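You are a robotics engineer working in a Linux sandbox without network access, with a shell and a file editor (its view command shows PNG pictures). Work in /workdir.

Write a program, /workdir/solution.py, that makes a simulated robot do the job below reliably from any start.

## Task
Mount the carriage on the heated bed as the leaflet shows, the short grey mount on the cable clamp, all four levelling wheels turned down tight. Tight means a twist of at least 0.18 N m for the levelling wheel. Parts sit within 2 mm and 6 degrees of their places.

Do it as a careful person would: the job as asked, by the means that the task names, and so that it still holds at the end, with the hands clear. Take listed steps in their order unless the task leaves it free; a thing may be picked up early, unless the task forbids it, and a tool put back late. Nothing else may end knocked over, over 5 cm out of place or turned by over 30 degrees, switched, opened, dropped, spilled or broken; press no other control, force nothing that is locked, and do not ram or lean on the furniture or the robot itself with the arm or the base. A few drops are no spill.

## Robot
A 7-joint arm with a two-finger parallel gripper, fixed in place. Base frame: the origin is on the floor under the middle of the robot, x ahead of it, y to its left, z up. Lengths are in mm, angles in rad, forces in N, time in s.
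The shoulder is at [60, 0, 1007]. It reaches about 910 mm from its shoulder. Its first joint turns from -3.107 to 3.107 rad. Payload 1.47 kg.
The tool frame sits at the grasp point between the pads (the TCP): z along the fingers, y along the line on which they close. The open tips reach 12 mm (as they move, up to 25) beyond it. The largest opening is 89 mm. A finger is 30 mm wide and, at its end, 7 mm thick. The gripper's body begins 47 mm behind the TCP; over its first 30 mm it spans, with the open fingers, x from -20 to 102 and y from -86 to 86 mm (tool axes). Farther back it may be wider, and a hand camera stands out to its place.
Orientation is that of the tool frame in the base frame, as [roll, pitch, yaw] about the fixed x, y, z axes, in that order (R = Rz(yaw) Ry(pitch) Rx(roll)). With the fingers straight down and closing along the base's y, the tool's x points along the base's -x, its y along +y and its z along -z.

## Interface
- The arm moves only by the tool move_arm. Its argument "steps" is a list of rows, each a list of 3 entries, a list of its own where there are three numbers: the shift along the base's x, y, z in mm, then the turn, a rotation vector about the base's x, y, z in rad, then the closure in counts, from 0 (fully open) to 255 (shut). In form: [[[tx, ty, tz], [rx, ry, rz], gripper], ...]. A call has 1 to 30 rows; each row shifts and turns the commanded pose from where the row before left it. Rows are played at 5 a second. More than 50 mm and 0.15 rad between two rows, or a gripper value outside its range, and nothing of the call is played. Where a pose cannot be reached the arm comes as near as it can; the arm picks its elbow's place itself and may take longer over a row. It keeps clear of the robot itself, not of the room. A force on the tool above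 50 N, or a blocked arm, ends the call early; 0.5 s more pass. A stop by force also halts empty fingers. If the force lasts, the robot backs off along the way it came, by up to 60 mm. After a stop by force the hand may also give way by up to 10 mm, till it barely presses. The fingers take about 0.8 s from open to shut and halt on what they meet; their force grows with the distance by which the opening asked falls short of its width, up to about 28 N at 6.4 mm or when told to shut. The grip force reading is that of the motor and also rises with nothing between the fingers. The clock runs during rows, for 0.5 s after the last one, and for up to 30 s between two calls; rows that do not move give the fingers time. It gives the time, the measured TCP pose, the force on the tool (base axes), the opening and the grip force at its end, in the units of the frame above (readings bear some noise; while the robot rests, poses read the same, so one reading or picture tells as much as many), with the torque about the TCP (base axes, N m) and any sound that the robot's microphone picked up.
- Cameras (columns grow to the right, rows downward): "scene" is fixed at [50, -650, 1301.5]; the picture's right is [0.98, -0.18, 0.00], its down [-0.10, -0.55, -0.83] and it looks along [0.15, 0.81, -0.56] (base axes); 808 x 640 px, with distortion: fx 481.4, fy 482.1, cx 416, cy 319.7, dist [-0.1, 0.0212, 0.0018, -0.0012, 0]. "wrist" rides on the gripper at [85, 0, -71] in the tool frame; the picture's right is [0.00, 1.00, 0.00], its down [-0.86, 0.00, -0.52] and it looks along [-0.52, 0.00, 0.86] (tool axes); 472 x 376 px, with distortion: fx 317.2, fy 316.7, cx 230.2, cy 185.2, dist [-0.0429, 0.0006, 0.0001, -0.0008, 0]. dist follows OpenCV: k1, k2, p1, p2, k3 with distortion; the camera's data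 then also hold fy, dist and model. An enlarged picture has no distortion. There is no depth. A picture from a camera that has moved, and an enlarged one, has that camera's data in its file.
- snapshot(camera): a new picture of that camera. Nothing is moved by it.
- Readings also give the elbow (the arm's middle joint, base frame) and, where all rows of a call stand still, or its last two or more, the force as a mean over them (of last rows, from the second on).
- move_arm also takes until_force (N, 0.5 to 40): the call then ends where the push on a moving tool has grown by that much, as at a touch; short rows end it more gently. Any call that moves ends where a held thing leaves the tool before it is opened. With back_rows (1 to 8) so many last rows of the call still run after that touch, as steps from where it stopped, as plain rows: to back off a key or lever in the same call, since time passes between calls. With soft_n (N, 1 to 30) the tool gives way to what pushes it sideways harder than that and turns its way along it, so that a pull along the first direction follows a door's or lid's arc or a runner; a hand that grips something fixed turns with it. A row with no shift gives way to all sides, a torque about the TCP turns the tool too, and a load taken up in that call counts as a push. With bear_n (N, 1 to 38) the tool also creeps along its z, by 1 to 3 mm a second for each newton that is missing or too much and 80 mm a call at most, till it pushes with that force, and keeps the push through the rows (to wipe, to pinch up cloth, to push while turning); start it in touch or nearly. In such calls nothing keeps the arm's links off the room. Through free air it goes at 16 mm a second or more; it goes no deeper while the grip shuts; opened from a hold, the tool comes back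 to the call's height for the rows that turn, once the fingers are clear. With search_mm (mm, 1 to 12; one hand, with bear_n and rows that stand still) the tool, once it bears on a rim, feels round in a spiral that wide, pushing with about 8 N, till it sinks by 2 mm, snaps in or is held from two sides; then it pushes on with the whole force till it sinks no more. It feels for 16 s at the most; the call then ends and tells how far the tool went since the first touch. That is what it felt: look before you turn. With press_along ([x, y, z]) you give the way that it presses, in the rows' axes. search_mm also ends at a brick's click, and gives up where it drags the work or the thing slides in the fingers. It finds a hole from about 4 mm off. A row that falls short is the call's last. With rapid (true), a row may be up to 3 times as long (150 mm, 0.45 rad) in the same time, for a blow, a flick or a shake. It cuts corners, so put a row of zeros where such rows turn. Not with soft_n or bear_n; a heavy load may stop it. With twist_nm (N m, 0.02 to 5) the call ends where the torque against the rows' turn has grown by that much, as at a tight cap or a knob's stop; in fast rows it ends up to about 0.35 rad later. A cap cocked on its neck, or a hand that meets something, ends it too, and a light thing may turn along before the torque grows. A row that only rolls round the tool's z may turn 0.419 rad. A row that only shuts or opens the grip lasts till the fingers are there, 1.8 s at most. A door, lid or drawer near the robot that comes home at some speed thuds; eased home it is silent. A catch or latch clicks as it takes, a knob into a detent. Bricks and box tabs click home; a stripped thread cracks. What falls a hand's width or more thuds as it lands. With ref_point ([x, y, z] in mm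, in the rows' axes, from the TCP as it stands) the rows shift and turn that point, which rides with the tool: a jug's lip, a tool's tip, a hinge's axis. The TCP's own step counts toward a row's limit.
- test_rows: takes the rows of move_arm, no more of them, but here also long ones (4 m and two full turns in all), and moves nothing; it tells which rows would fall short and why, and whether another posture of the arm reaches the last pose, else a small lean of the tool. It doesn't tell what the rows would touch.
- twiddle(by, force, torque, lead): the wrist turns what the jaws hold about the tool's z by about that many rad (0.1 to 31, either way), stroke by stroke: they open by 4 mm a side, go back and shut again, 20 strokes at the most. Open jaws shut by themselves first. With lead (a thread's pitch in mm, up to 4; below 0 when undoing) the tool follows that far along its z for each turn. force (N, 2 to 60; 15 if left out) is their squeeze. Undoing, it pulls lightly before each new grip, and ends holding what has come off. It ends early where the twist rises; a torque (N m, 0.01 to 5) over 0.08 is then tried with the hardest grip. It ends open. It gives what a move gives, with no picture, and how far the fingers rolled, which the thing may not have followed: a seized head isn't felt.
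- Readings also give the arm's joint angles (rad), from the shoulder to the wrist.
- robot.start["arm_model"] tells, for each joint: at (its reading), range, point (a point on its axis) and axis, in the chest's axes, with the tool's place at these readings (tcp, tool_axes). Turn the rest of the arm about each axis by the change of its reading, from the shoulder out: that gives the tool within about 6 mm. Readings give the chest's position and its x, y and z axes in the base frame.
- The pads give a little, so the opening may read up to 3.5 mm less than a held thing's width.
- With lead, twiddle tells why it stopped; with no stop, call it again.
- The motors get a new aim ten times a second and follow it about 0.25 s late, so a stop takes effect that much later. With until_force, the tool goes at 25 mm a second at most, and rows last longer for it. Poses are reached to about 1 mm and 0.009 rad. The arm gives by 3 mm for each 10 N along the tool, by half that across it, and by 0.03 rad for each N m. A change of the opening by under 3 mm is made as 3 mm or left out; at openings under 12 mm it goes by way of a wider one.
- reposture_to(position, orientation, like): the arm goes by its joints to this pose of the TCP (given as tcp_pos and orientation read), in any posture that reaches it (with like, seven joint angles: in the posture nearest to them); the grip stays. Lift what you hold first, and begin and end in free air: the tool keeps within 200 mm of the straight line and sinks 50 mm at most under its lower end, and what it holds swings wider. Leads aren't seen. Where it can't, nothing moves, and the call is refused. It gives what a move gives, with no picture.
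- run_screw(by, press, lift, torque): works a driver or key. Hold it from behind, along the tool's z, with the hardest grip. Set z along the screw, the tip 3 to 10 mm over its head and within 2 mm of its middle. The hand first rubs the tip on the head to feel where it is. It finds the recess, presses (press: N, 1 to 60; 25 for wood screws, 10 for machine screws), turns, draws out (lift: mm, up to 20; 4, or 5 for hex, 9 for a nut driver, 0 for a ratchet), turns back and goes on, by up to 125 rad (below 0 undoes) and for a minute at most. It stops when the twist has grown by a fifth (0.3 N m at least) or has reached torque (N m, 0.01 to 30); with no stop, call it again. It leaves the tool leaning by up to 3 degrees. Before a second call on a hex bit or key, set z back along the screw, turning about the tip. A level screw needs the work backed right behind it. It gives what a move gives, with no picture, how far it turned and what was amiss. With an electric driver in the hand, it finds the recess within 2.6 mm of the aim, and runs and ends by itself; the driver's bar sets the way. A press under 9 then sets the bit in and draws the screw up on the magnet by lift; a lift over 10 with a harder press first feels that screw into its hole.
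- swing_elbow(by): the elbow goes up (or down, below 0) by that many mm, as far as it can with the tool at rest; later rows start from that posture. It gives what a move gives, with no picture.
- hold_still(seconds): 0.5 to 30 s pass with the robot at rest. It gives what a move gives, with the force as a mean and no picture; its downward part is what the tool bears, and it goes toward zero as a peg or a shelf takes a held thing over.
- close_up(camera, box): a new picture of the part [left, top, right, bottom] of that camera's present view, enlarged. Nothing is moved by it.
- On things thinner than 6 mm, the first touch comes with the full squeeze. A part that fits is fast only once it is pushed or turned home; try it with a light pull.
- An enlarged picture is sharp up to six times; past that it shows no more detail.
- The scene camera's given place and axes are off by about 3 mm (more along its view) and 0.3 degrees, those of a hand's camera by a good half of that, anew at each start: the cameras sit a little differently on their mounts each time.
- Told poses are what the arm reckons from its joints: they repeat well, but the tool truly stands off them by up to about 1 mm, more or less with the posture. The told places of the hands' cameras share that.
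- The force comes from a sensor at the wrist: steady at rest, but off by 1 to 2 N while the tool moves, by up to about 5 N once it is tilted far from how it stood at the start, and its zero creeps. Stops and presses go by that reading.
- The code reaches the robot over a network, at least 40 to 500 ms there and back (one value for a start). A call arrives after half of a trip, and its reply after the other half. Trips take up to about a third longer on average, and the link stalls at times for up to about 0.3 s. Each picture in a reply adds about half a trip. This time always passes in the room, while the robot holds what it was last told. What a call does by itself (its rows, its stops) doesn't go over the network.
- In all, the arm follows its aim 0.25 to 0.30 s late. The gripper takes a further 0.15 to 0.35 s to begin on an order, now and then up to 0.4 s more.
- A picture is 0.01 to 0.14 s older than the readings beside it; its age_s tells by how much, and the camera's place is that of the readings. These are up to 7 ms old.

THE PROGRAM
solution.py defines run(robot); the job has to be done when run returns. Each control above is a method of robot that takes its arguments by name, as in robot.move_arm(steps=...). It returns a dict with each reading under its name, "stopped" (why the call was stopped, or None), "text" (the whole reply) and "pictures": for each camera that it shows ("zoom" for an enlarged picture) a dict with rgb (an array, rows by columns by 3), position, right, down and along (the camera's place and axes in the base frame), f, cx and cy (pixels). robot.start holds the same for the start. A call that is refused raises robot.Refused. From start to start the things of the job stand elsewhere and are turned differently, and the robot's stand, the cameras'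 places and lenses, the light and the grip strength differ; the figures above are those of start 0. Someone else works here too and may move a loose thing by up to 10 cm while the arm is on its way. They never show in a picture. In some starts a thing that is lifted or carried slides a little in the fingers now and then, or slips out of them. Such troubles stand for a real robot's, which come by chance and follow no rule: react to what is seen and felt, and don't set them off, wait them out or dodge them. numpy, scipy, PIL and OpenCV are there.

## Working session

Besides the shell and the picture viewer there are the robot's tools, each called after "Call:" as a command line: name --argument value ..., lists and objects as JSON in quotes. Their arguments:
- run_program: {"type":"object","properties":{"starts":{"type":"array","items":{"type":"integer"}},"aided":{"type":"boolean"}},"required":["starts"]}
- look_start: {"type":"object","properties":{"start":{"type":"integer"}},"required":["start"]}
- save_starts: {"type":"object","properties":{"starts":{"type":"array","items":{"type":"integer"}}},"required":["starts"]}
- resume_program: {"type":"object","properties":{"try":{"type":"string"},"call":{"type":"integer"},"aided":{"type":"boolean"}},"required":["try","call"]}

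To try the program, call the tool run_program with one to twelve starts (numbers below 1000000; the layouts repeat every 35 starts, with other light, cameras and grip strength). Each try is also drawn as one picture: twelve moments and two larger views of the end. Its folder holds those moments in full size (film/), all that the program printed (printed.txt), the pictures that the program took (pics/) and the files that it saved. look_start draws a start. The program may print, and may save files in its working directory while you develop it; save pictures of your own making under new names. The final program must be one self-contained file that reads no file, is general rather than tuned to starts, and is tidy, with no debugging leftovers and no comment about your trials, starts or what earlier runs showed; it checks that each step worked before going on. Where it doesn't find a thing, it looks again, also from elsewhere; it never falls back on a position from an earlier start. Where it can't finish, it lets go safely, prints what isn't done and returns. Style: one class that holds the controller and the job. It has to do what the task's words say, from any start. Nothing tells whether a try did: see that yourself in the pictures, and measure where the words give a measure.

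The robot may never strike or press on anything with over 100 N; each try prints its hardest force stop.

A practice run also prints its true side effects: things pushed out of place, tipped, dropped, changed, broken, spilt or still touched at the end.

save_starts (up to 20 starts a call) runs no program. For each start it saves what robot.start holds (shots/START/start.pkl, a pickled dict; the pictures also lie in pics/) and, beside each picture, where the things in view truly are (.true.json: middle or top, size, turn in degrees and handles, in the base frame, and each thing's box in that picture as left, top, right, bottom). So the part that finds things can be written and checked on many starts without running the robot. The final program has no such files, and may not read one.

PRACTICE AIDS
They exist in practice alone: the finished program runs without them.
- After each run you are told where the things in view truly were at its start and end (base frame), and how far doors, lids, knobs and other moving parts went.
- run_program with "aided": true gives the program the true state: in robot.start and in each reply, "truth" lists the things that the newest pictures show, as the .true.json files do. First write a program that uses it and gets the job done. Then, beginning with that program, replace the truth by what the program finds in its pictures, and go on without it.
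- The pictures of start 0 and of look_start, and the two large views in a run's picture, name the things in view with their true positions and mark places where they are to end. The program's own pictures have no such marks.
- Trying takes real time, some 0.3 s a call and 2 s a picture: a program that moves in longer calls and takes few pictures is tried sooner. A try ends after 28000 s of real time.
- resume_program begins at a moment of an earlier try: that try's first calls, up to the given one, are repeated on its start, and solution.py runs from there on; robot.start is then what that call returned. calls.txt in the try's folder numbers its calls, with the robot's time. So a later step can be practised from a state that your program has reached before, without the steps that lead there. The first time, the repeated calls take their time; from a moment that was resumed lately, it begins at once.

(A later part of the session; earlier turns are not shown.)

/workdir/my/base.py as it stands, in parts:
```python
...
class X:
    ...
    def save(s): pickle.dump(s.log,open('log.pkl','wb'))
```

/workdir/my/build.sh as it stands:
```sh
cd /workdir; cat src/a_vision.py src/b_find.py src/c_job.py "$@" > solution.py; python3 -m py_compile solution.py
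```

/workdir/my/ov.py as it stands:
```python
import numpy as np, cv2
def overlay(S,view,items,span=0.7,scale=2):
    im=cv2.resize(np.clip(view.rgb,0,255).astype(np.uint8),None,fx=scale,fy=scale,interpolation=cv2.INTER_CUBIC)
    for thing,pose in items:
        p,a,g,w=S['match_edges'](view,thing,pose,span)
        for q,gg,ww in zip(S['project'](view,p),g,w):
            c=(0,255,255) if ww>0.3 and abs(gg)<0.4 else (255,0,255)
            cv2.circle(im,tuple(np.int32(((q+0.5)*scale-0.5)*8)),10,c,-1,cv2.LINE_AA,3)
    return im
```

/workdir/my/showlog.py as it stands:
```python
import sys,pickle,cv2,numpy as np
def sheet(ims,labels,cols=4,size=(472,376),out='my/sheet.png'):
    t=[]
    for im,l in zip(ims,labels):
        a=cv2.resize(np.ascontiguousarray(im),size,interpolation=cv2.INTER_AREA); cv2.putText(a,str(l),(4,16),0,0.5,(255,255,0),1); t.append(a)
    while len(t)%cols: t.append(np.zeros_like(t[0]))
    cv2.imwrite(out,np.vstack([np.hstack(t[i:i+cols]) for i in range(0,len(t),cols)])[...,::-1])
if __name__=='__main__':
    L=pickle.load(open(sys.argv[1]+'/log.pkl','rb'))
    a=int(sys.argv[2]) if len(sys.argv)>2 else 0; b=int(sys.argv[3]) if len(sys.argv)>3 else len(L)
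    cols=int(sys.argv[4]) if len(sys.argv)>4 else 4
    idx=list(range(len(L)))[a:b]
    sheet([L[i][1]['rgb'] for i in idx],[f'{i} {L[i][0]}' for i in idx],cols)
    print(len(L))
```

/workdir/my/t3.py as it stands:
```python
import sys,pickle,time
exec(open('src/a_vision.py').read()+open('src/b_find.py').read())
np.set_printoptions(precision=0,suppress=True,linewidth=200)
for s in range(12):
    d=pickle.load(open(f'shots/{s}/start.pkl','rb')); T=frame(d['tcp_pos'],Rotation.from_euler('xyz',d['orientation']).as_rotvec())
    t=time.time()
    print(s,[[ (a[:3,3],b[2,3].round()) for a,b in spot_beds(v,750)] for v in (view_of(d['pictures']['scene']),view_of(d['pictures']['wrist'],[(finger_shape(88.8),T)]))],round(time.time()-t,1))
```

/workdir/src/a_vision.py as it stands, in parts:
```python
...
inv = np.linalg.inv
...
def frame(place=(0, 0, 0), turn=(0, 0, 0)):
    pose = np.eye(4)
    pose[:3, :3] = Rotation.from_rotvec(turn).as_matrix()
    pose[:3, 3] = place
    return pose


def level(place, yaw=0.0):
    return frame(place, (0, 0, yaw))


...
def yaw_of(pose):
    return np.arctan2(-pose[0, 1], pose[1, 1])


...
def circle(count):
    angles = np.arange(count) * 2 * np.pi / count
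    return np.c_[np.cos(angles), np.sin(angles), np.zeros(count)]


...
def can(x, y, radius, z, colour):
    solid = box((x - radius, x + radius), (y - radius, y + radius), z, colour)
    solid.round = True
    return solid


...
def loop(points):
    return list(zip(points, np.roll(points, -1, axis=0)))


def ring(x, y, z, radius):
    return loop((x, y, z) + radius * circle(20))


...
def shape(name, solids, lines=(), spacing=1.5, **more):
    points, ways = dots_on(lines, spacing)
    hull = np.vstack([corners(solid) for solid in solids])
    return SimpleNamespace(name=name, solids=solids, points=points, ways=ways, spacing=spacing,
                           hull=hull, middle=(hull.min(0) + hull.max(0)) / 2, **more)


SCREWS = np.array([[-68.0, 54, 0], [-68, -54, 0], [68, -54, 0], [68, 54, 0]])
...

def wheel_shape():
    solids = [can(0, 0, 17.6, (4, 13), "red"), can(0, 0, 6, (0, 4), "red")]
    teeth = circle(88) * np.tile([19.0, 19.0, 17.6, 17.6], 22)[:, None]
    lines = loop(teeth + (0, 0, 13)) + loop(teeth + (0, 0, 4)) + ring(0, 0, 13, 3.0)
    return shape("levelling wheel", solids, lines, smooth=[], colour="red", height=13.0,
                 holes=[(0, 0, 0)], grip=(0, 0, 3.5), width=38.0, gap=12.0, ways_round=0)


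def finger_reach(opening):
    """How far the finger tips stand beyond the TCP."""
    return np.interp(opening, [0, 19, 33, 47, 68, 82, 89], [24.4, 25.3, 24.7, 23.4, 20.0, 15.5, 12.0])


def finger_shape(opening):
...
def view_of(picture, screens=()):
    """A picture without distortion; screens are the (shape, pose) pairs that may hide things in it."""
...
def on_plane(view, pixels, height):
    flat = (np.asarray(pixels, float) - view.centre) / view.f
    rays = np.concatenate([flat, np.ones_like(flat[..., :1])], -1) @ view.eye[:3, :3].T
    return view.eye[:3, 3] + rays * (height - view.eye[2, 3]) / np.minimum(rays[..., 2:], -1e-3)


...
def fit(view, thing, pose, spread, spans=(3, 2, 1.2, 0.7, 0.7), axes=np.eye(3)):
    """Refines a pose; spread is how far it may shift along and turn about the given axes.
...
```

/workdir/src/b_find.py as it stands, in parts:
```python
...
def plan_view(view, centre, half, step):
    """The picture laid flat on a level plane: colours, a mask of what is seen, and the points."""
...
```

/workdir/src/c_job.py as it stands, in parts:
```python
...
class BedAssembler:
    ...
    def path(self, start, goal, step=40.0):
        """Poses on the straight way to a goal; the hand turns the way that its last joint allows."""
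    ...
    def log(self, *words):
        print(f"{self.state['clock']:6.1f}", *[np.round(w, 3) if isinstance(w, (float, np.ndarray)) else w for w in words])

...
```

View /workdir/runs/009_start7/film.png

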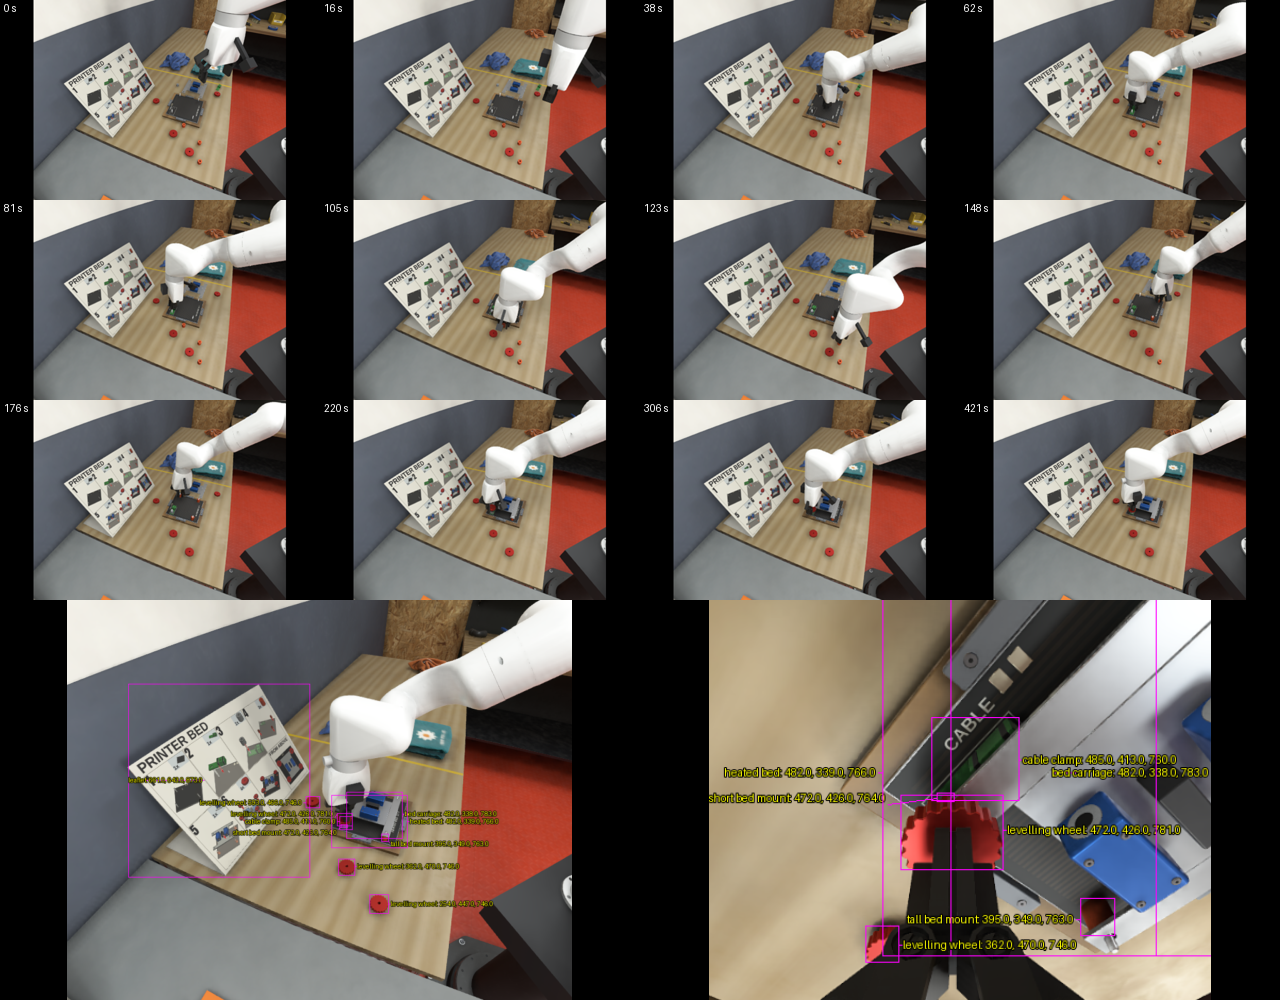

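```bash
cd /workdir && sh my/build.sh && cp solution.py my/sol.py && cat > my/t1.py <<'E'
import sys,pickle; sys.path.insert(0,'my')
import sol as S, numpy as np
from ov import overlay; from showlog import sheet
np.set_printoptions(precision=2,suppress=True,linewidth=200)
job=pickle.load(open('runs/008_start7/job.pkl','rb'))
L=pickle.load(open('runs/009_start7/log.pkl','rb'))
print(job['bed'], job['mount'])
ims=[]
for tag,p,r in L[1:]:
    tool=S.frame(r['tcp_pos'],S.Rotation.from_euler('xyz',r['orientation']).as_rotvec())
    v=S.view_of(p,[(S.finger_shape(r['opening']),tool)]); v.eye=v.eye@job['mount']
    best=[]
    for dz in (0,2,4,6,8):
      for t in (0,.07,.14,.21):
        pose=job['bed']@S.level(S.SCREWS[0]+(0,0,21+dz),t)
        best.append(S.fit(v,S.WHEEL,pose,(2,2,4,.02,.02,.2)))
    pose,q=max(best,key=lambda f:f[1])
    print(tag,pose[:3,3],q,S.yaw_of(pose)%(2*np.pi/22),pose[:3,2],(S.inv(tool)@pose)[:3,3], p['rgb'].shape)
    ims.append(overlay(vars(S),v,[(S.WHEEL,pose)]))
sheet(ims[:4],list('abcd'),2,(944,752))
E
python3 my/t1.py
```

```text
[[  0.71   0.71   0.   481.28]
 [ -0.71   0.71   0.   338.7 ]
 [  0.     0.     1.   753.92]
 [  0.     0.     0.     1.  ]] [[ 1.   -0.    0.    0.39]
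 [ 0.    1.    0.    1.02]
 [-0.   -0.    1.   -1.57]
 [ 0.    0.    0.    1.  ]]
3.0 [472.77 425.01 781.36] 0.6733798113506744 0.2234812000294371 [0. 0. 1.] [ 0.73  1.3  28.27] (376, 472, 3)
6.28 [472.22 426.15 781.22] 0.6897759694913639 0.2161908884673997 [-0.  0.  1.] [ 0.51  0.09 26.81] (376, 472, 3)
12 [471.83 425.32 776.4 ] 0.7186107813451393 0.004603582241876514 [-0.01 -0.    1.  ] [ 0.52  0.02 29.41] (376, 472, 3)
25 [471.09 425.84 775.25] 0.6829831556903252 0.03288924497964907 [-0.   -0.01  1.  ] [ 0.4   0.25 30.15] (376, 472, 3)
25 [472.91 425.32 775.71] 0.7071203038214672 0.2853330497395858 [-0. -0.  1.] [ 3.61 -0.94 36.56] (376, 472, 3)
25 [473.31 425.32 776.68] 0.7035481541096229 0.24585121095069967 [ 0. -0.  1.] [ 4.02 -0.95 35.59] (376, 472, 3)
```

View /workdir/my/sheet.png

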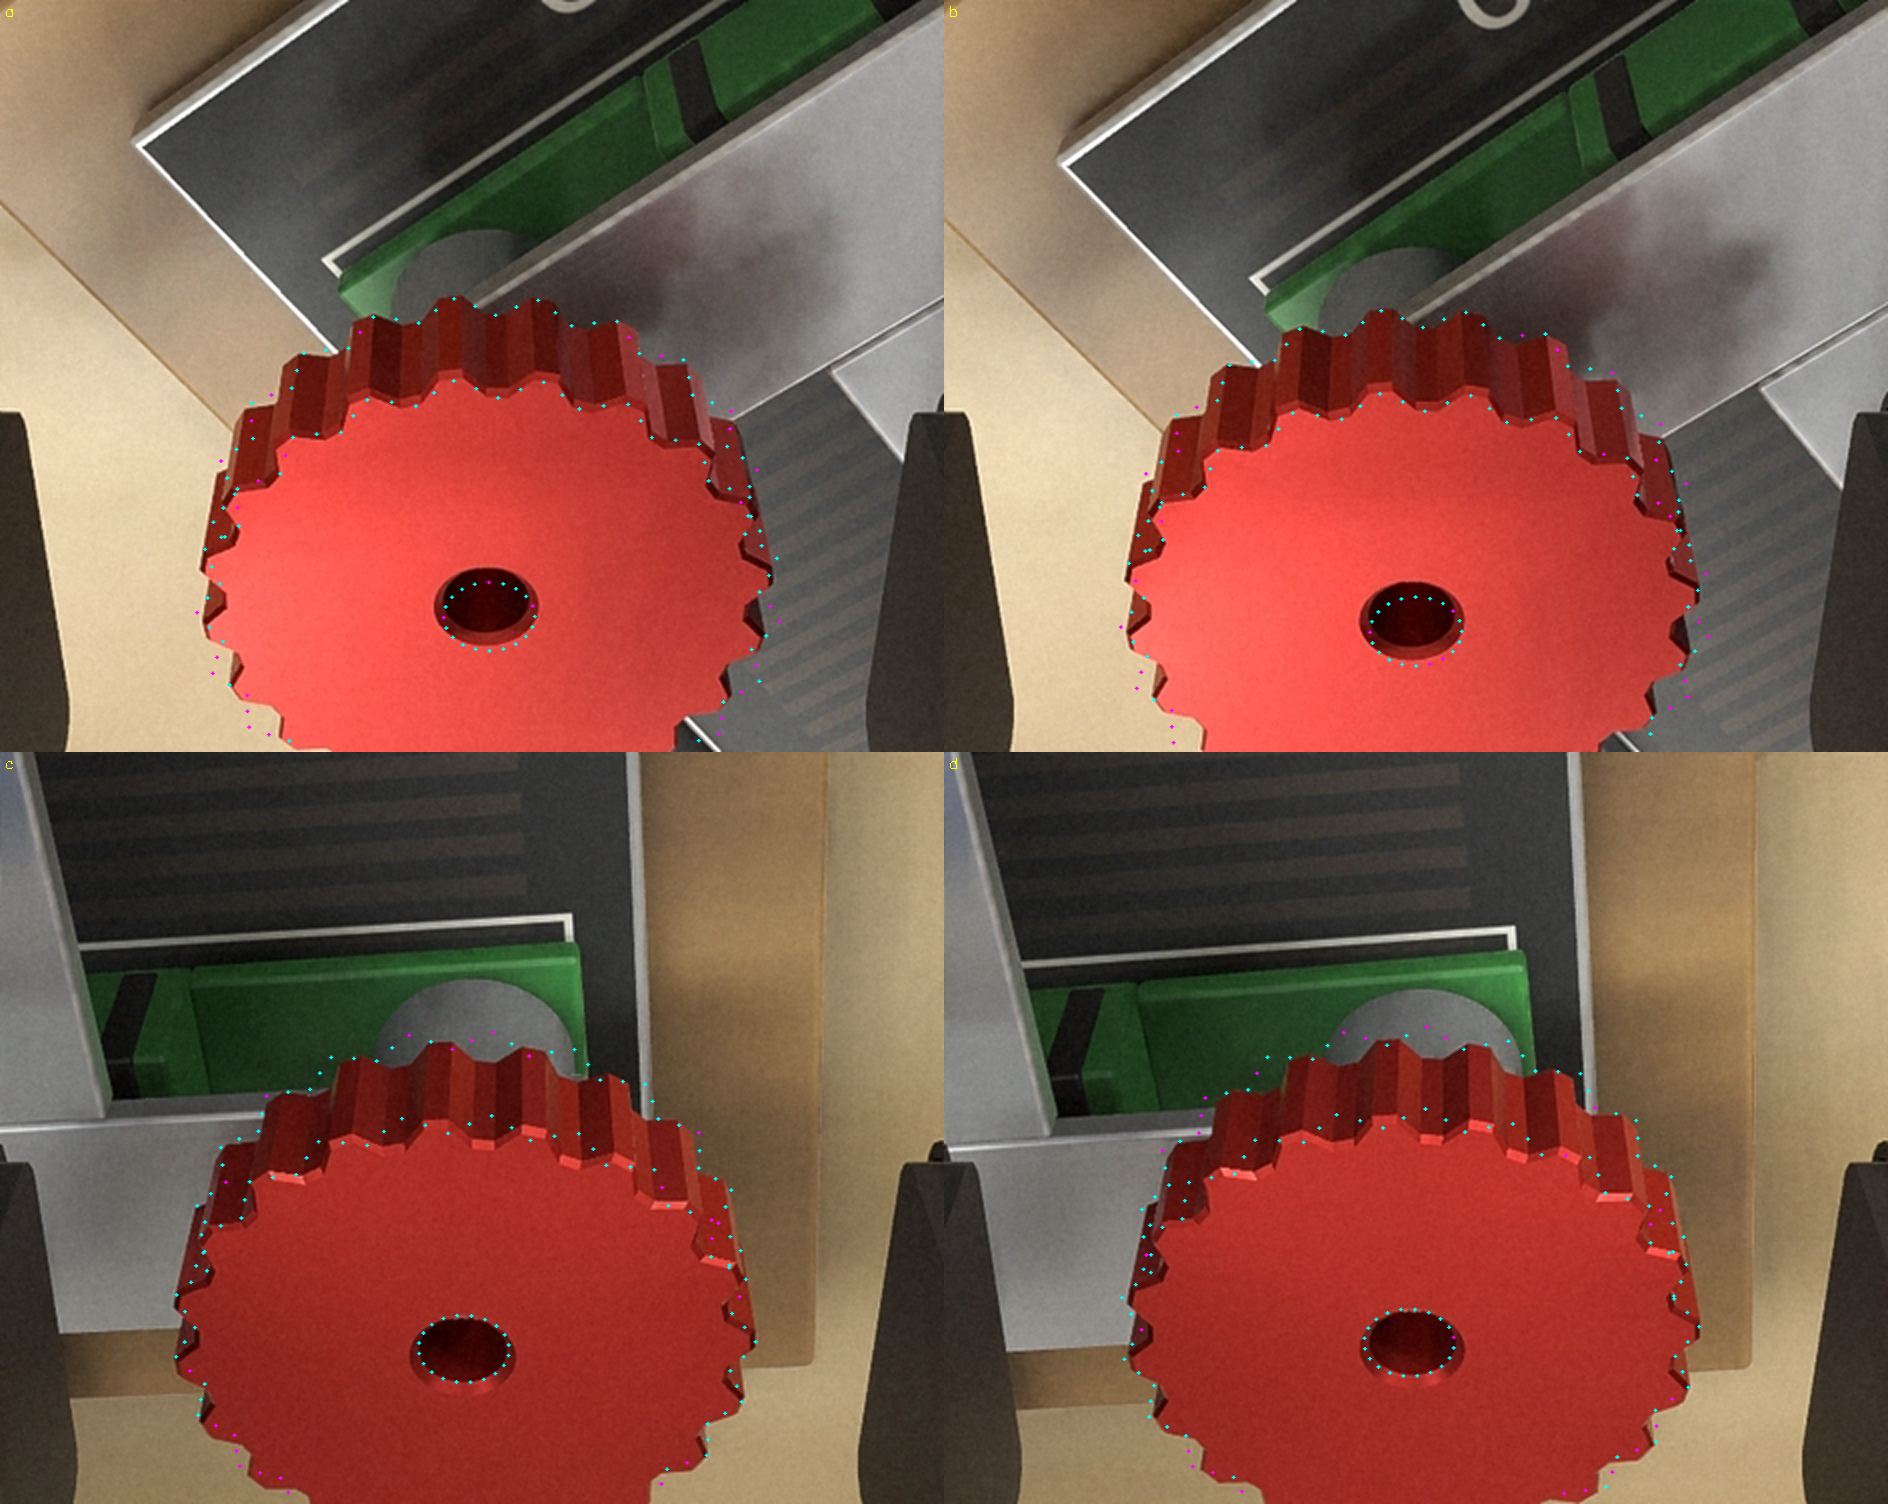

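```bash
cd /workdir && cat > my/t2.py <<'E'
import sys,pickle; sys.path.insert(0,'my')
import sol as S, numpy as np, cv2
from showlog import sheet
np.set_printoptions(precision=2,suppress=True,linewidth=200)
job=pickle.load(open('runs/008_start7/job.pkl','rb'))
L=pickle.load(open('runs/009_start7/log.pkl','rb'))
ims=[]
for (tag,p,r),zt,hole in zip([L[1],L[3]],(794.4,790.5),((243,303),(232,299))):
    v=S.view_of(p,[]); v.eye=v.eye@job['mount']
    c=S.on_plane(v,np.array(hole,float),zt); print(c)
    rgb,seen,pts=S.plan_view(v,S.level(c),25,0.05)
    rgb=rgb.clip(0,255).astype(np.uint8).copy()
    for rr in (3,17,18,19): cv2.circle(rgb,(500,500),rr*20,(0,255,255),1)
    ims.append(rgb)
sheet(ims,'ab',2,(950,950))
E
python3 my/t2.py
```

```text
[473.67 425.32 794.4 ]
[471.   424.78 790.5 ]
```

View /workdir/my/sheet.png

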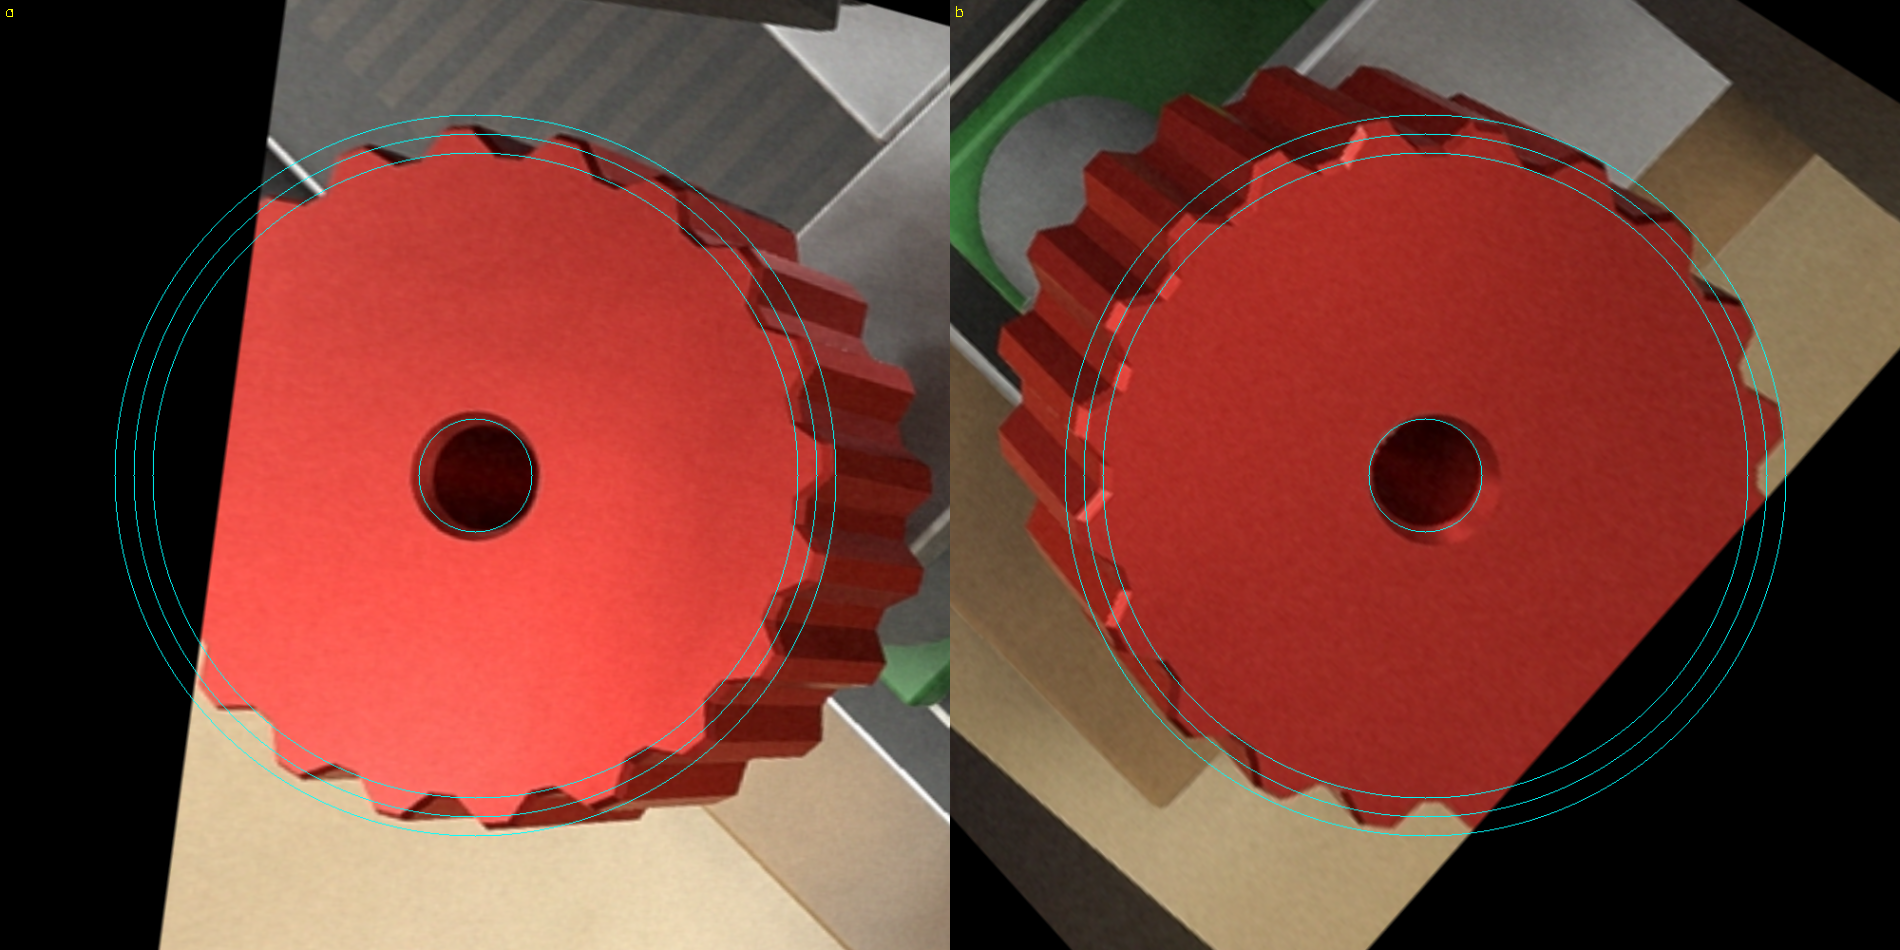

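```bash
cd /workdir && python3 - <<'E'
import re
s=open('src/a_vision.py').read()
a=s.index('def wheel_shape'); b=s.index('def finger_reach')
s=s[:a]+'''def wheel_shape():
    solids = [can(0, 0, 17.2, (4, 12.6), "red"), can(0, 0, 6, (0, 4), "red")]
    teeth = circle(80) * np.tile([18.9, 18.9, 17.3, 17.3], 20)[:, None]
    lines = loop(teeth * 0.985 + (0, 0, 12.8)) + loop(teeth + (0, 0, 4.2)) + ring(0, 0, 13, 3.3)
    return shape("levelling wheel", solids, lines, smooth=[], colour="red", height=13.0,
                 holes=[(0, 0, 0)], grip=(0, 0, 3.5), width=38.0, gap=12.0, ways_round=0)


'''+s[b:]
open('src/a_vision.py','w').write(s)
E
sh my/build.sh && cp solution.py my/sol.py && sed -i 's/(0,.07,.14,.21)/(0,.08,.16,.24)/; s/np.pi\/22/np.pi\/20/' my/t1.py && python3 my/t1.py
cat my/base.py > solution.py && cat >> solution.py <<'E'
def run(robot):
    x=X(robot); x.g=255
    Z=[0,0,0]
    def pic(tag): x.log.append((tag,robot.close_up(camera='wrist',box=[170,180,290,276])['pictures']['zoom'],x.last))
    pic('0')
    for k in range(8):
        t=time.time()
        j=x.last['joint angles'][6]
        n=int((2.8-j)/0.4)
        rows=[([0,0,-0.4/6.283*1.0],[0,0,-0.4],255)]*n+[(Z,Z,255)]*2
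        r=x.rows(rows,twist_nm=0.12)
        print(k,n,r['joint angles'],time.time()-t)
        pic('turned')
        if r['stopped']: break
        x.rows([(Z,Z,118)]*3)
        x.rows([(Z,[0,0,0.4],118)]*14+[(Z,Z,118)]*2)
        pic('back')
        x.rows([(Z,Z,255)]*3)
        print(time.time()-t)
    for k in range(6):
        r=x.rows([(Z,[0,0,-0.02],255),(Z,Z,255),(Z,Z,255)])
        if abs(r['ft_torque'][2])>0.4: break
    x.save()
E
```

```text
[[  0.71   0.71   0.   481.28]
 [ -0.71   0.71   0.   338.7 ]
 [  0.     0.     1.   753.92]
 [  0.     0.     0.     1.  ]] [[ 1.   -0.    0.    0.39]
 [ 0.    1.    0.    1.02]
 [-0.   -0.    1.   -1.57]
 [ 0.    0.    0.    1.  ]]
3.0 [472.51 425.23 780.3 ] 0.9152844752077981 0.22124136056030486 [-0. -0.  1.] [ 0.48  1.04 29.32] (376, 472, 3)
6.28 [471.55 426.31 779.7 ] 0.9256463589022982 0.20170708076580324 [-0.  0.  1.] [-0.16 -0.17 28.3 ] (376, 472, 3)
12 [471.55 425.05 777.6 ] 0.8499385590363508 0.11764090301155983 [-0. -0.  1.] [ 0.9  -0.04 28.2 ] (376, 472, 3)
25 [471.09 425.99 775.84] 0.8553742974770661 0.10976797069138722 [-0.   -0.01  1.  ] [ 0.31  0.36 29.55] (376, 472, 3)
25 [473.25 425.24 775.52] 0.8827231191625217 0.31239724043078665 [-0.  0.  1.] [ 3.95 -0.89 36.75] (376, 472, 3)
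25 [473.21 425.28 775.53] 0.8888821302624491 0.31100031398979444 [-0. -0.  1.] [ 3.91 -0.93 36.74] (376, 472, 3)
```

Call:
resume_program --try "008_start7" --call 192

```text
start 7: the program ran to its end; ended at 313 s after 51 calls; force stops 0; side effects: bed wheel1 is still touched; picture: runs/010_start7/film.png
truly, at the start (base frame, mm): cable clamp middle [558.0, 49.0, 746.0], turned -58.0 degrees; short bed mount middle [679.0, 286.0, 747.0], turned 157.0 degrees; tall bed mount middle [200.0, 431.0, 749.0], turned -24.0 degrees; tall bed mount middle [383.0, 404.0, 749.0], turned -102.0 degrees; tall bed mount middle [273.0, 385.0, 749.0], turned -139.0 degrees; bed carriage middle [615.0, 193.0, 751.0], turned 132.0 degrees; levelling wheel middle [254.0, 447.0, 746.0], turned -134.0 degrees; levelling wheel middle [507.0, 102.0, 746.0], turned -62.0 degrees; levelling wheel middle [362.0, 470.0, 746.0], turned 21.0 degrees; levelling wheel middle [593.0, 466.0, 746.0], turned 99.0 degrees; heated bed middle [481.0, 339.0, 766.0], turned -45.0 degrees
truly, at the end (base frame, mm): cable clamp middle [486.0, 412.0, 761.0], turned -46.0 degrees; short bed mount middle [473.0, 426.0, 765.0], turned 180.0 degrees; tall bed mount middle [395.0, 352.0, 763.0], turned -63.0 degrees; bed carriage middle [481.0, 340.0, 784.0], turned 133.0 degrees; levelling wheel middle [254.0, 447.0, 746.0], turned -134.0 degrees; levelling wheel middle [473.0, 426.0, 782.0], turned 81.0 degrees; levelling wheel middle [362.0, 470.0, 746.0], turned 21.0 degrees; levelling wheel middle [593.0, 466.0, 746.0], turned 99.0 degrees; heated bed middle [481.0, 339.0, 767.0], turned -47.0 degrees; leaflet middle [661.0, 643.0, 873.0], turned -47.0 degrees
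[0.003 0.021] yaw 1.486 F [-0.7, -0.6, -0.2] T [0.09, -0.11, -0.01] op 47.5 0.1 ['mean force: [-0.55, -0.46, 0.02]'] 
rows | t 288.8 p [471.4 425.1 801.9] z [0.014 0.01 ] yaw 0.803 F [-1.0, -0.5, 0.1] T [0.06, -0.15, 0.01] op 47.5 0.0 ['mean force: [-0.87, -0.26, 0.19]'] 
rows | t 290.7 p [471.3 425.1 802. ] z [0.014 0.01 ] yaw 0.803 F [-0.7, -0.6, 0.5] T [0.07, -0.13, 0.01] op 38.0 24.4 ['mean force: [-0.9, -0.44, 0.32]'] 
19.338638305664062
rows | t 294.5 p [471.4 424.9 801.1] z [0.005 0.016] yaw 1.478 F [-1.8, -0.6, 0.0] T [0.1, -0.24, -0.03] op 38.0 25.0 ['mean force: [-1.36, -0.43, 0.1]'] 
6 14 [1.457, 0.787, -0.82, 1.682, 0.689, 0.967, 2.046] 8.785125732421875
rows | t 296.2 p [471.4 425.  801.1] z [0.005 0.016] yaw 1.478 F [-1.0, -0.3, 0.1] T [0.03, -0.15, 0.0] op 48.0 0.0 ['mean force: [-1.12, -0.27, -0.16]'] 
rows | t 300.0 p [471.5 424.8 801.1] z [0.016 0.011] yaw 0.803 F [-0.9, -0.4, 0.3] T [0.05, -0.14, -0.01] op 48.0 0.1 ['mean force: [-0.76, -0.31, 0.09]'] 
rows | t 301.9 p [471.4 425.  801.2] z [0.016 0.011] yaw 0.803 F [-0.8, -0.7, 0.3] T [0.11, -0.12, -0.02] op 37.5 24.6 ['mean force: [-0.78, -0.32, 0.22]'] 
16.08668613433838
rows | t 304.6 p [472.  424.7 799.8] z [-0.016 -0.001] yaw -2.852 F [0.5, -0.1, 0.2] T [0.07, -0.06, -0.03] op 38.0 24.8 ['stopped in row 11: the torque grew by the amount asked; the commanded pose is now the measured one'] stopped in row 11: the torque grew by the amount asked; the commanded pose is now the measured one
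7 14 [1.185, 0.67, -0.468, 1.674, 0.379, 0.902, 0.271] 5.551013946533203
rows | t 306.6 p [472.  424.7 800. ] z [-0.015 -0.001] yaw -2.866 F [0.2, -0.2, 0.2] T [0.11, -0.1, 0.12] op 38.0 24.7 ['mean force: [0.16, -0.05, 0.05]'] 
rows | t 307.9 p [472.5 424.8 799.9] z [-0.017  0.001] yaw -2.887 F [1.1, 0.2, -0.2] T [0.09, -0.15, 0.21] op 38.0 25.0 ['mean force: [1.07, 0.21, -0.02]'] 
rows | t 309.0 p [472.4 424.8 800.6] z [-0.017  0.002] yaw -2.904 F [0.3, -0.3, -0.1] T [0.12, -0.18, 0.17] op 38.0 24.8 ['mean force: [0.63, -0.21, -0.11]'] 
rows | t 310.2 p [472.1 424.9 800.3] z [-0.015  0.003] yaw -2.929 F [1.4, -0.6, 0.1] T [0.0, -0.19, 0.15] op 38.0 25.4 ['mean force: [1.4, -0.84, -0.11]'] 
rows | t 311.4 p [472.3 424.9 799.8] z [-0.015  0.004] yaw -2.943 F [0.3, -0.5, 0.1] T [0.03, -0.14, 0.13] op 38.0 24.7 ['mean force: [0.44, -0.71, -0.16]'] 
rows | t 312.6 p [472.7 425.  800.2] z [-0.018  0.   ] yaw -2.967 F [1.8, -1.1, 0.4] T [0.15, -0.16, 0.19] op 37.5 24.5 ['mean force: [1.26, -1.09, 0.11]']
```

```bash
cd /workdir && cat runs/010_start7/printed.txt | cut -c1-200; sed -e 's/009_start7/010_start7/; s/in L\[1:\]/in L/' my/t1.py | sed -e 's/^sheet.*/sheet(ims,range(99),4)/' > my/t3.py; python3 my/t3.py
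```

```text
rows | t 227.2 p [471.2 425.1 808. ] z [0.012 0.015] yaw 1.089 F [-0.8, -0.2, -2.9] T [0.01, -0.11, -0.03] op 37.5 24.7 ['mean force: [-1.02, -0.23, -2.92]'] 
0 13 [1.611, 0.93, -1.065, 1.663, 0.909, 1.096, 2.328] 6.932850122451782
rows | t 228.7 p [471.3 425.2 809. ] z [0.012 0.015] yaw 1.089 F [-0.6, -0.4, 0.3] T [0.05, -0.1, 0.0] op 47.5 0.1 ['mean force: [-0.69, -0.48, -0.55]'] 
rows | t 232.5 p [471.4 425.  808.9] z [0.019 0.004] yaw 0.404 F [-0.8, -0.4, 0.0] T [0.05, -0.12, 0.0] op 47.5 0.1 ['mean force: [-0.64, -0.27, 0.12]'] 
rows | t 234.4 p [471.3 425.3 809. ] z [0.018 0.006] yaw 0.402 F [-0.4, -0.3, 0.1] T [0.03, -0.08, -0.01] op 37.5 24.8 ['mean force: [-0.64, -0.21, 0.33]'] 
12.78876543045044
rows | t 238.0 p [471.  424.8 808. ] z [0.003 0.021] yaw 1.482 F [-0.9, -1.2, 0.1] T [0.02, -0.12, -0.03] op 37.5 24.8 ['mean force: [-0.83, -1.45, 0.05]'] 
1 13 [1.58, 0.892, -1.016, 1.667, 0.867, 1.073, 1.95] 7.337877988815308
rows | t 239.7 p [471.  424.8 808. ] z [0.003 0.021] yaw 1.484 F [-0.9, -0.6, 0.1] T [0.08, -0.16, 0.0] op 47.5 0.1 ['mean force: [-0.77, -0.5, -0.03]'] 
rows | t 243.7 p [471.2 425.3 807.9] z [0.017 0.01 ] yaw 0.803 F [-0.9, -0.3, 0.0] T [0.05, -0.15, 0.0] op 47.5 0.1 ['mean force: [-0.9, -0.35, 0.18]'] 
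rows | t 245.6 p [471.1 425.4 808.3] z [0.017 0.01 ] yaw 0.803 F [-0.7, -0.2, 0.5] T [0.05, -0.11, 0.0] op 38.0 24.7 ['mean force: [-0.81, -0.22, 0.27]'] 
13.124964952468872
rows | t 249.3 p [471.4 424.8 807.3] z [0.005 0.019] yaw 1.482 F [-1.4, 0.2, 2.8] T [-0.02, -0.15, -0.02] op 38.0 25.0 ['mean force: [-1.34, 0.06, 2.68]'] 
2 14 [1.477, 0.785, -0.846, 1.682, 0.703, 0.983, 2.033] 6.271799325942993
rows | t 251.0 p [471.3 424.8 806.2] z [0.005 0.019] yaw 1.482 F [-0.9, -0.2, 0.0] T [0.03, -0.15, 0.0] op 48.0 0.0 ['mean force: [-1.09, -0.07, 0.88]'] 
rows | t 254.8 p [471.3 425.5 806.2] z [0.019 0.014] yaw 0.801 F [-0.6, -0.3, -0.1] T [0.05, -0.12, 0.01] op 48.0 0.0 ['mean force: [-0.61, -0.36, -0.05]'] 
rows | t 256.7 p [471.3 425.5 806.3] z [0.019 0.014] yaw 0.801 F [-0.6, -0.4, -0.1] T [0.06, -0.11, 0.01] op 38.0 25.0 ['mean force: [-0.56, -0.4, -0.12]'] 
12.505305290222168
rows | t 260.5 p [471.9 425.2 805.4] z [0.003 0.021] yaw 1.480 F [-0.3, -0.2, 0.2] T [0.03, -0.06, -0.02] op 38.0 24.4 ['mean force: [-0.47, -0.2, 0.37]'] 
3 14 [1.456, 0.777, -0.819, 1.682, 0.684, 0.97, 2.046] 6.8056960105896
rows | t 262.2 p [471.9 425.2 805.4] z [0.003 0.021] yaw 1.480 F [-0.5, -0.2, -0.1] T [0.05, -0.08, 0.0] op 48.0 0.1 ['mean force: [-0.51, -0.19, 0.07]'] 
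rows | t 266.0 p [471.5 425.  805.1] z [0.016 0.011] yaw 0.798 F [-1.1, -0.5, 0.2] T [0.08, -0.17, 0.01] op 48.0 0.1 ['mean force: [-0.95, -0.57, -0.02]'] 
rows | t 267.9 p [471.6 425.  805.2] z [0.016 0.011] yaw 0.798 F [-0.9, -0.5, 0.0] T [0.07, -0.14, 0.01] op 37.2 24.7 ['mean force: [-0.94, -0.62, 0.14]'] 
13.361706972122192
rows | t 271.7 p [471.5 424.5 804.2] z [0.006 0.023] yaw 1.481 F [-1.4, -0.4, 2.7] T [0.11, -0.03, -0.03] op 37.2 25.0 ['mean force: [-1.41, -0.19, 2.73]'] 
4 14 [1.466, 0.784, -0.831, 1.688, 0.7, 0.97, 2.035] 8.435779571533203
rows | t 273.4 p [471.5 424.7 803.3] z [0.002 0.014] yaw 1.480 F [-0.4, -0.1, 0.0] T [0.02, -0.06, 0.01] op 47.5 0.1 ['mean force: [-0.57, -0.15, 0.89]'] 
rows | t 277.2 p [471.2 425.2 803.6] z [0.017 0.009] yaw 0.803 F [-0.4, -0.5, -0.1] T [0.07, -0.07, 0.0] op 47.5 0.1 ['mean force: [-0.63, -0.16, 0.06]'] 
rows | t 279.1 p [471.2 425.1 803.6] z [0.017 0.009] yaw 0.801 F [-0.8, -0.3, 0.1] T [0.04, -0.14, 0.0] op 37.5 24.5 ['mean force: [-0.63, -0.25, 0.02]'] 
15.551738977432251
rows | t 283.3 p [471.6 424.8 802.6] z [0.003 0.021] yaw 1.486 F [-0.3, -0.1, 0.2] T [0.11, -0.08, -0.03] op 37.5 24.6 ['mean force: [-0.73, -0.43, 0.34]'] 
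5 14 [1.456, 0.78, -0.817, 1.686, 0.689, 0.965, 2.037] 10.511708736419678
rows | t 285.0 p [471.6 424.8 802.6] z [0.003 0.021] yaw 1.486 F [-0.7, -0.6, -0.2] T [0.09, -0.11, -0.01] op 47.5 0.1 ['mean force: [-0.55, -0.46, 0.02]'] 
rows | t 288.8 p [471.4 425.1 801.9] z [0.014 0.01 ] yaw 0.803 F [-1.0, -0.5, 0.1] T [0.06, -0.15, 0.01] op 47.5 0.0 ['mean force: [-0.87, -0.26, 0.19]'] 
rows | t 290.7 p [471.3 425.1 802. ] z [0.014 0.01 ] yaw 0.803 F [-0.7, -0.6, 0.5] T [0.07, -0.13, 0.01] op 38.0 24.4 ['mean force: [-0.9, -0.44, 0.32]'] 
19.338638305664062
rows | t 294.5 p [471.4 424.9 801.1] z [0.005 0.016] yaw 1.478 F [-1.8, -0.6, 0.0] T [0.1, -0.24, -0.03] op 38.0 25.0 ['mean force: [-1.36, -0.43, 0.1]'] 
6 14 [1.457, 0.787, -0.82, 1.682, 0.689, 0.967, 2.046] 8.785125732421875
rows | t 296.2 p [471.4 425.  801.1] z [0.005 0.016] yaw 1.478 F [-1.0, -0.3, 0.1] T [0.03, -0.15, 0.0] op 48.0 0.0 ['mean force: [-1.12, -0.27, -0.16]'] 
rows | t 300.0 p [471.5 424.8 801.1] z [0.016 0.011] yaw 0.803 F [-0.9, -0.4, 0.3] T [0.05, -0.14, -0.01] op 48.0 0.1 ['mean force: [-0.76, -0.31, 0.09]'] 
rows | t 301.9 p [471.4 425.  801.2] z [0.016 0.011] yaw 0.803 F [-0.8, -0.7, 0.3] T [0.11, -0.12, -0.02] op 37.5 24.6 ['mean force: [-0.78, -0.32, 0.22]'] 
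16.08668613433838
rows | t 304.6 p [472.  424.7 799.8] z [-0.016 -0.001] yaw -2.852 F [0.5, -0.1, 0.2] T [0.07, -0.06, -0.03] op 38.0 24.8 ['stopped in row 11: the torque grew by the amount asked; the commanded pose is
7 14 [1.185, 0.67, -0.468, 1.674, 0.379, 0.902, 0.271] 5.551013946533203
rows | t 306.6 p [472.  424.7 800. ] z [-0.015 -0.001] yaw -2.866 F [0.2, -0.2, 0.2] T [0.11, -0.1, 0.12] op 38.0 24.7 ['mean force: [0.16, -0.05, 0.05]'] 
rows | t 307.9 p [472.5 424.8 799.9] z [-0.017  0.001] yaw -2.887 F [1.1, 0.2, -0.2] T [0.09, -0.15, 0.21] op 38.0 25.0 ['mean force: [1.07, 0.21, -0.02]'] 
rows | t 309.0 p [472.4 424.8 800.6] z [-0.017  0.002] yaw -2.904 F [0.3, -0.3, -0.1] T [0.12, -0.18, 0.17] op 38.0 24.8 ['mean force: [0.63, -0.21, -0.11]'] 
rows | t 310.2 p [472.1 424.9 800.3] z [-0.015  0.003] yaw -2.929 F [1.4, -0.6, 0.1] T [0.0, -0.19, 0.15] op 38.0 25.4 ['mean force: [1.4, -0.84, -0.11]'] 
rows | t 311.4 p [472.3 424.9 799.8] z [-0.015  0.004] yaw -2.943 F [0.3, -0.5, 0.1] T [0.03, -0.14, 0.13] op 38.0 24.7 ['mean force: [0.44, -0.71, -0.16]'] 
rows | t 312.6 p [472.7 425.  800.2] z [-0.018  0.   ] yaw -2.967 F [1.8, -1.1, 0.4] T [0.15, -0.16, 0.19] op 37.5 24.5 ['mean force: [1.26, -1.09, 0.11]'] 
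[[  0.71   0.71   0.   481.28]
 [ -0.71   0.71   0.   338.7 ]
 [  0.     0.     1.   753.92]
 [  0.     0.     0.     1.  ]] [[ 1.   -0.    0.    0.39]
 [ 0.    1.    0.    1.02]
 [-0.   -0.    1.   -1.57]
 [ 0.    0.    0.    1.  ]]
0 [473.08 425.52 782.37] 0.8491469534637582 0.09713049984354138 [-0.01 -0.    1.  ] [-0.63  0.64 28.05] (376, 472, 3)
turned [472.11 425.76 779.7 ] 0.8383947615006335 0.22606612429264045 [-0.   -0.01  1.  ] [-0.47 -0.4  28.32] (376, 472, 3)
back [471.57 426.27 780.03] 0.8426866818183985 0.22922257922206024 [-0.01 -0.    1.  ] [-0.11  1.2  28.88] (376, 472, 3)
turned [471.67 425.44 779.08] 0.8714393586699707 0.05536344763347789 [-0.  0.  1.] [-0.09 -0.56 28.93] (376, 472, 3)
back [471.12 425.9  779.39] 0.850254568841214 0.05982205476792479 [-0.01 -0.01  1.  ] [ 0.17  0.63 28.51] (376, 472, 3)
turned [471.79 424.91 778.5 ] 0.8670116404197643 0.10828046952606596 [0. 0. 1.] [ 0.4  -0.27 28.8 ] (376, 472, 3)
back [471.4  425.32 778.62] 0.8401968561799514 0.10188069787192511 [-0.01 -0.01  1.  ] [ 0.7  -0.1  27.58] (376, 472, 3)
turned [472.05 424.78 777.6 ] 0.8618334708214439 0.15329966930262207 [-0. -0.  1.] [ 0.98 -0.14 27.78] (376, 472, 3)
back [471.71 425.3  777.86] 0.8472994208415403 0.15372288072223983 [-0.01 -0.01  1.  ] [ 0.16  0.16 27.24] (376, 472, 3)
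turned [471.9  424.79 777.2 ] 0.8727117068195718 0.20522690947957545 [-0. -0.  1.] [ 0.29 -0.27 27.01] (376, 472, 3)
back [471.68 425.15 777.13] 0.827211445069693 0.2024011214228656 [-0.01 -0.    1.  ] [ 0.18 -0.24 26.48] (376, 472, 3)
turned [471.96 424.76 775.88] 0.869091854265752 0.26878533639560076 [-0.  0.  1.] [ 0.57 -0.32 26.71] (376, 472, 3)
back [471.66 425.11 776.52] 0.8407065257222417 0.2735632846564814 [-0.01 -0.01  1.  ] [ 0.24 -0.09 25.38] (376, 472, 3)
turned [471.86 424.71 775.4 ] 0.8571144254072646 0.00376292221204777 [-0. -0.  1.] [ 0.56 -0.38 25.69] (376, 472, 3)
back [471.68 425.13 775.78] 0.8301939167709967 0.005740351803230959 [-0.01 -0.01  1.  ] [ 0.12  0.19 25.32] (376, 472, 3)
turned [473.25 425.3  775.31] 0.8537066715304388 0.21340893428887714 [0. 0. 1.] [ 1.76 -0.13 24.47] (376, 472, 3)
```

```bash
cd /workdir && tail -14 runs/010_start7/calls.txt; cat my/base.py > solution.py && cat >> solution.py <<'E'
def run(robot):
    x=X(robot); x.g=255
    Z=[0,0,0]
    print(robot.start['text'])
    x.rows([(Z,[0,0,-0.4],255)]*8+[(Z,Z,255)]*3,twist_nm=0.1)
    for k in range(45):
        r=x.rows([(Z,[0,0,-0.1 if abs(x.last['ft_torque'][2])<0.06 else -0.04],255),(Z,Z,255),(Z,Z,255),(Z,Z,255)])
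        if 'truth' in r: print([(t.get('name'),t.get('middle'),t.get('turn')) for t in r['truth']][:0])
E
```

```text
230 294.5 s move_arm
231 294.6 s close_up
232 296.2 s move_arm
233 300.0 s move_arm
234 300.1 s close_up
235 301.9 s move_arm
236 304.6 s move_arm
237 304.6 s close_up
238 306.6 s move_arm
239 307.9 s move_arm
240 309.0 s move_arm
241 310.2 s move_arm
242 311.4 s move_arm
243 312.6 s move_arm
```

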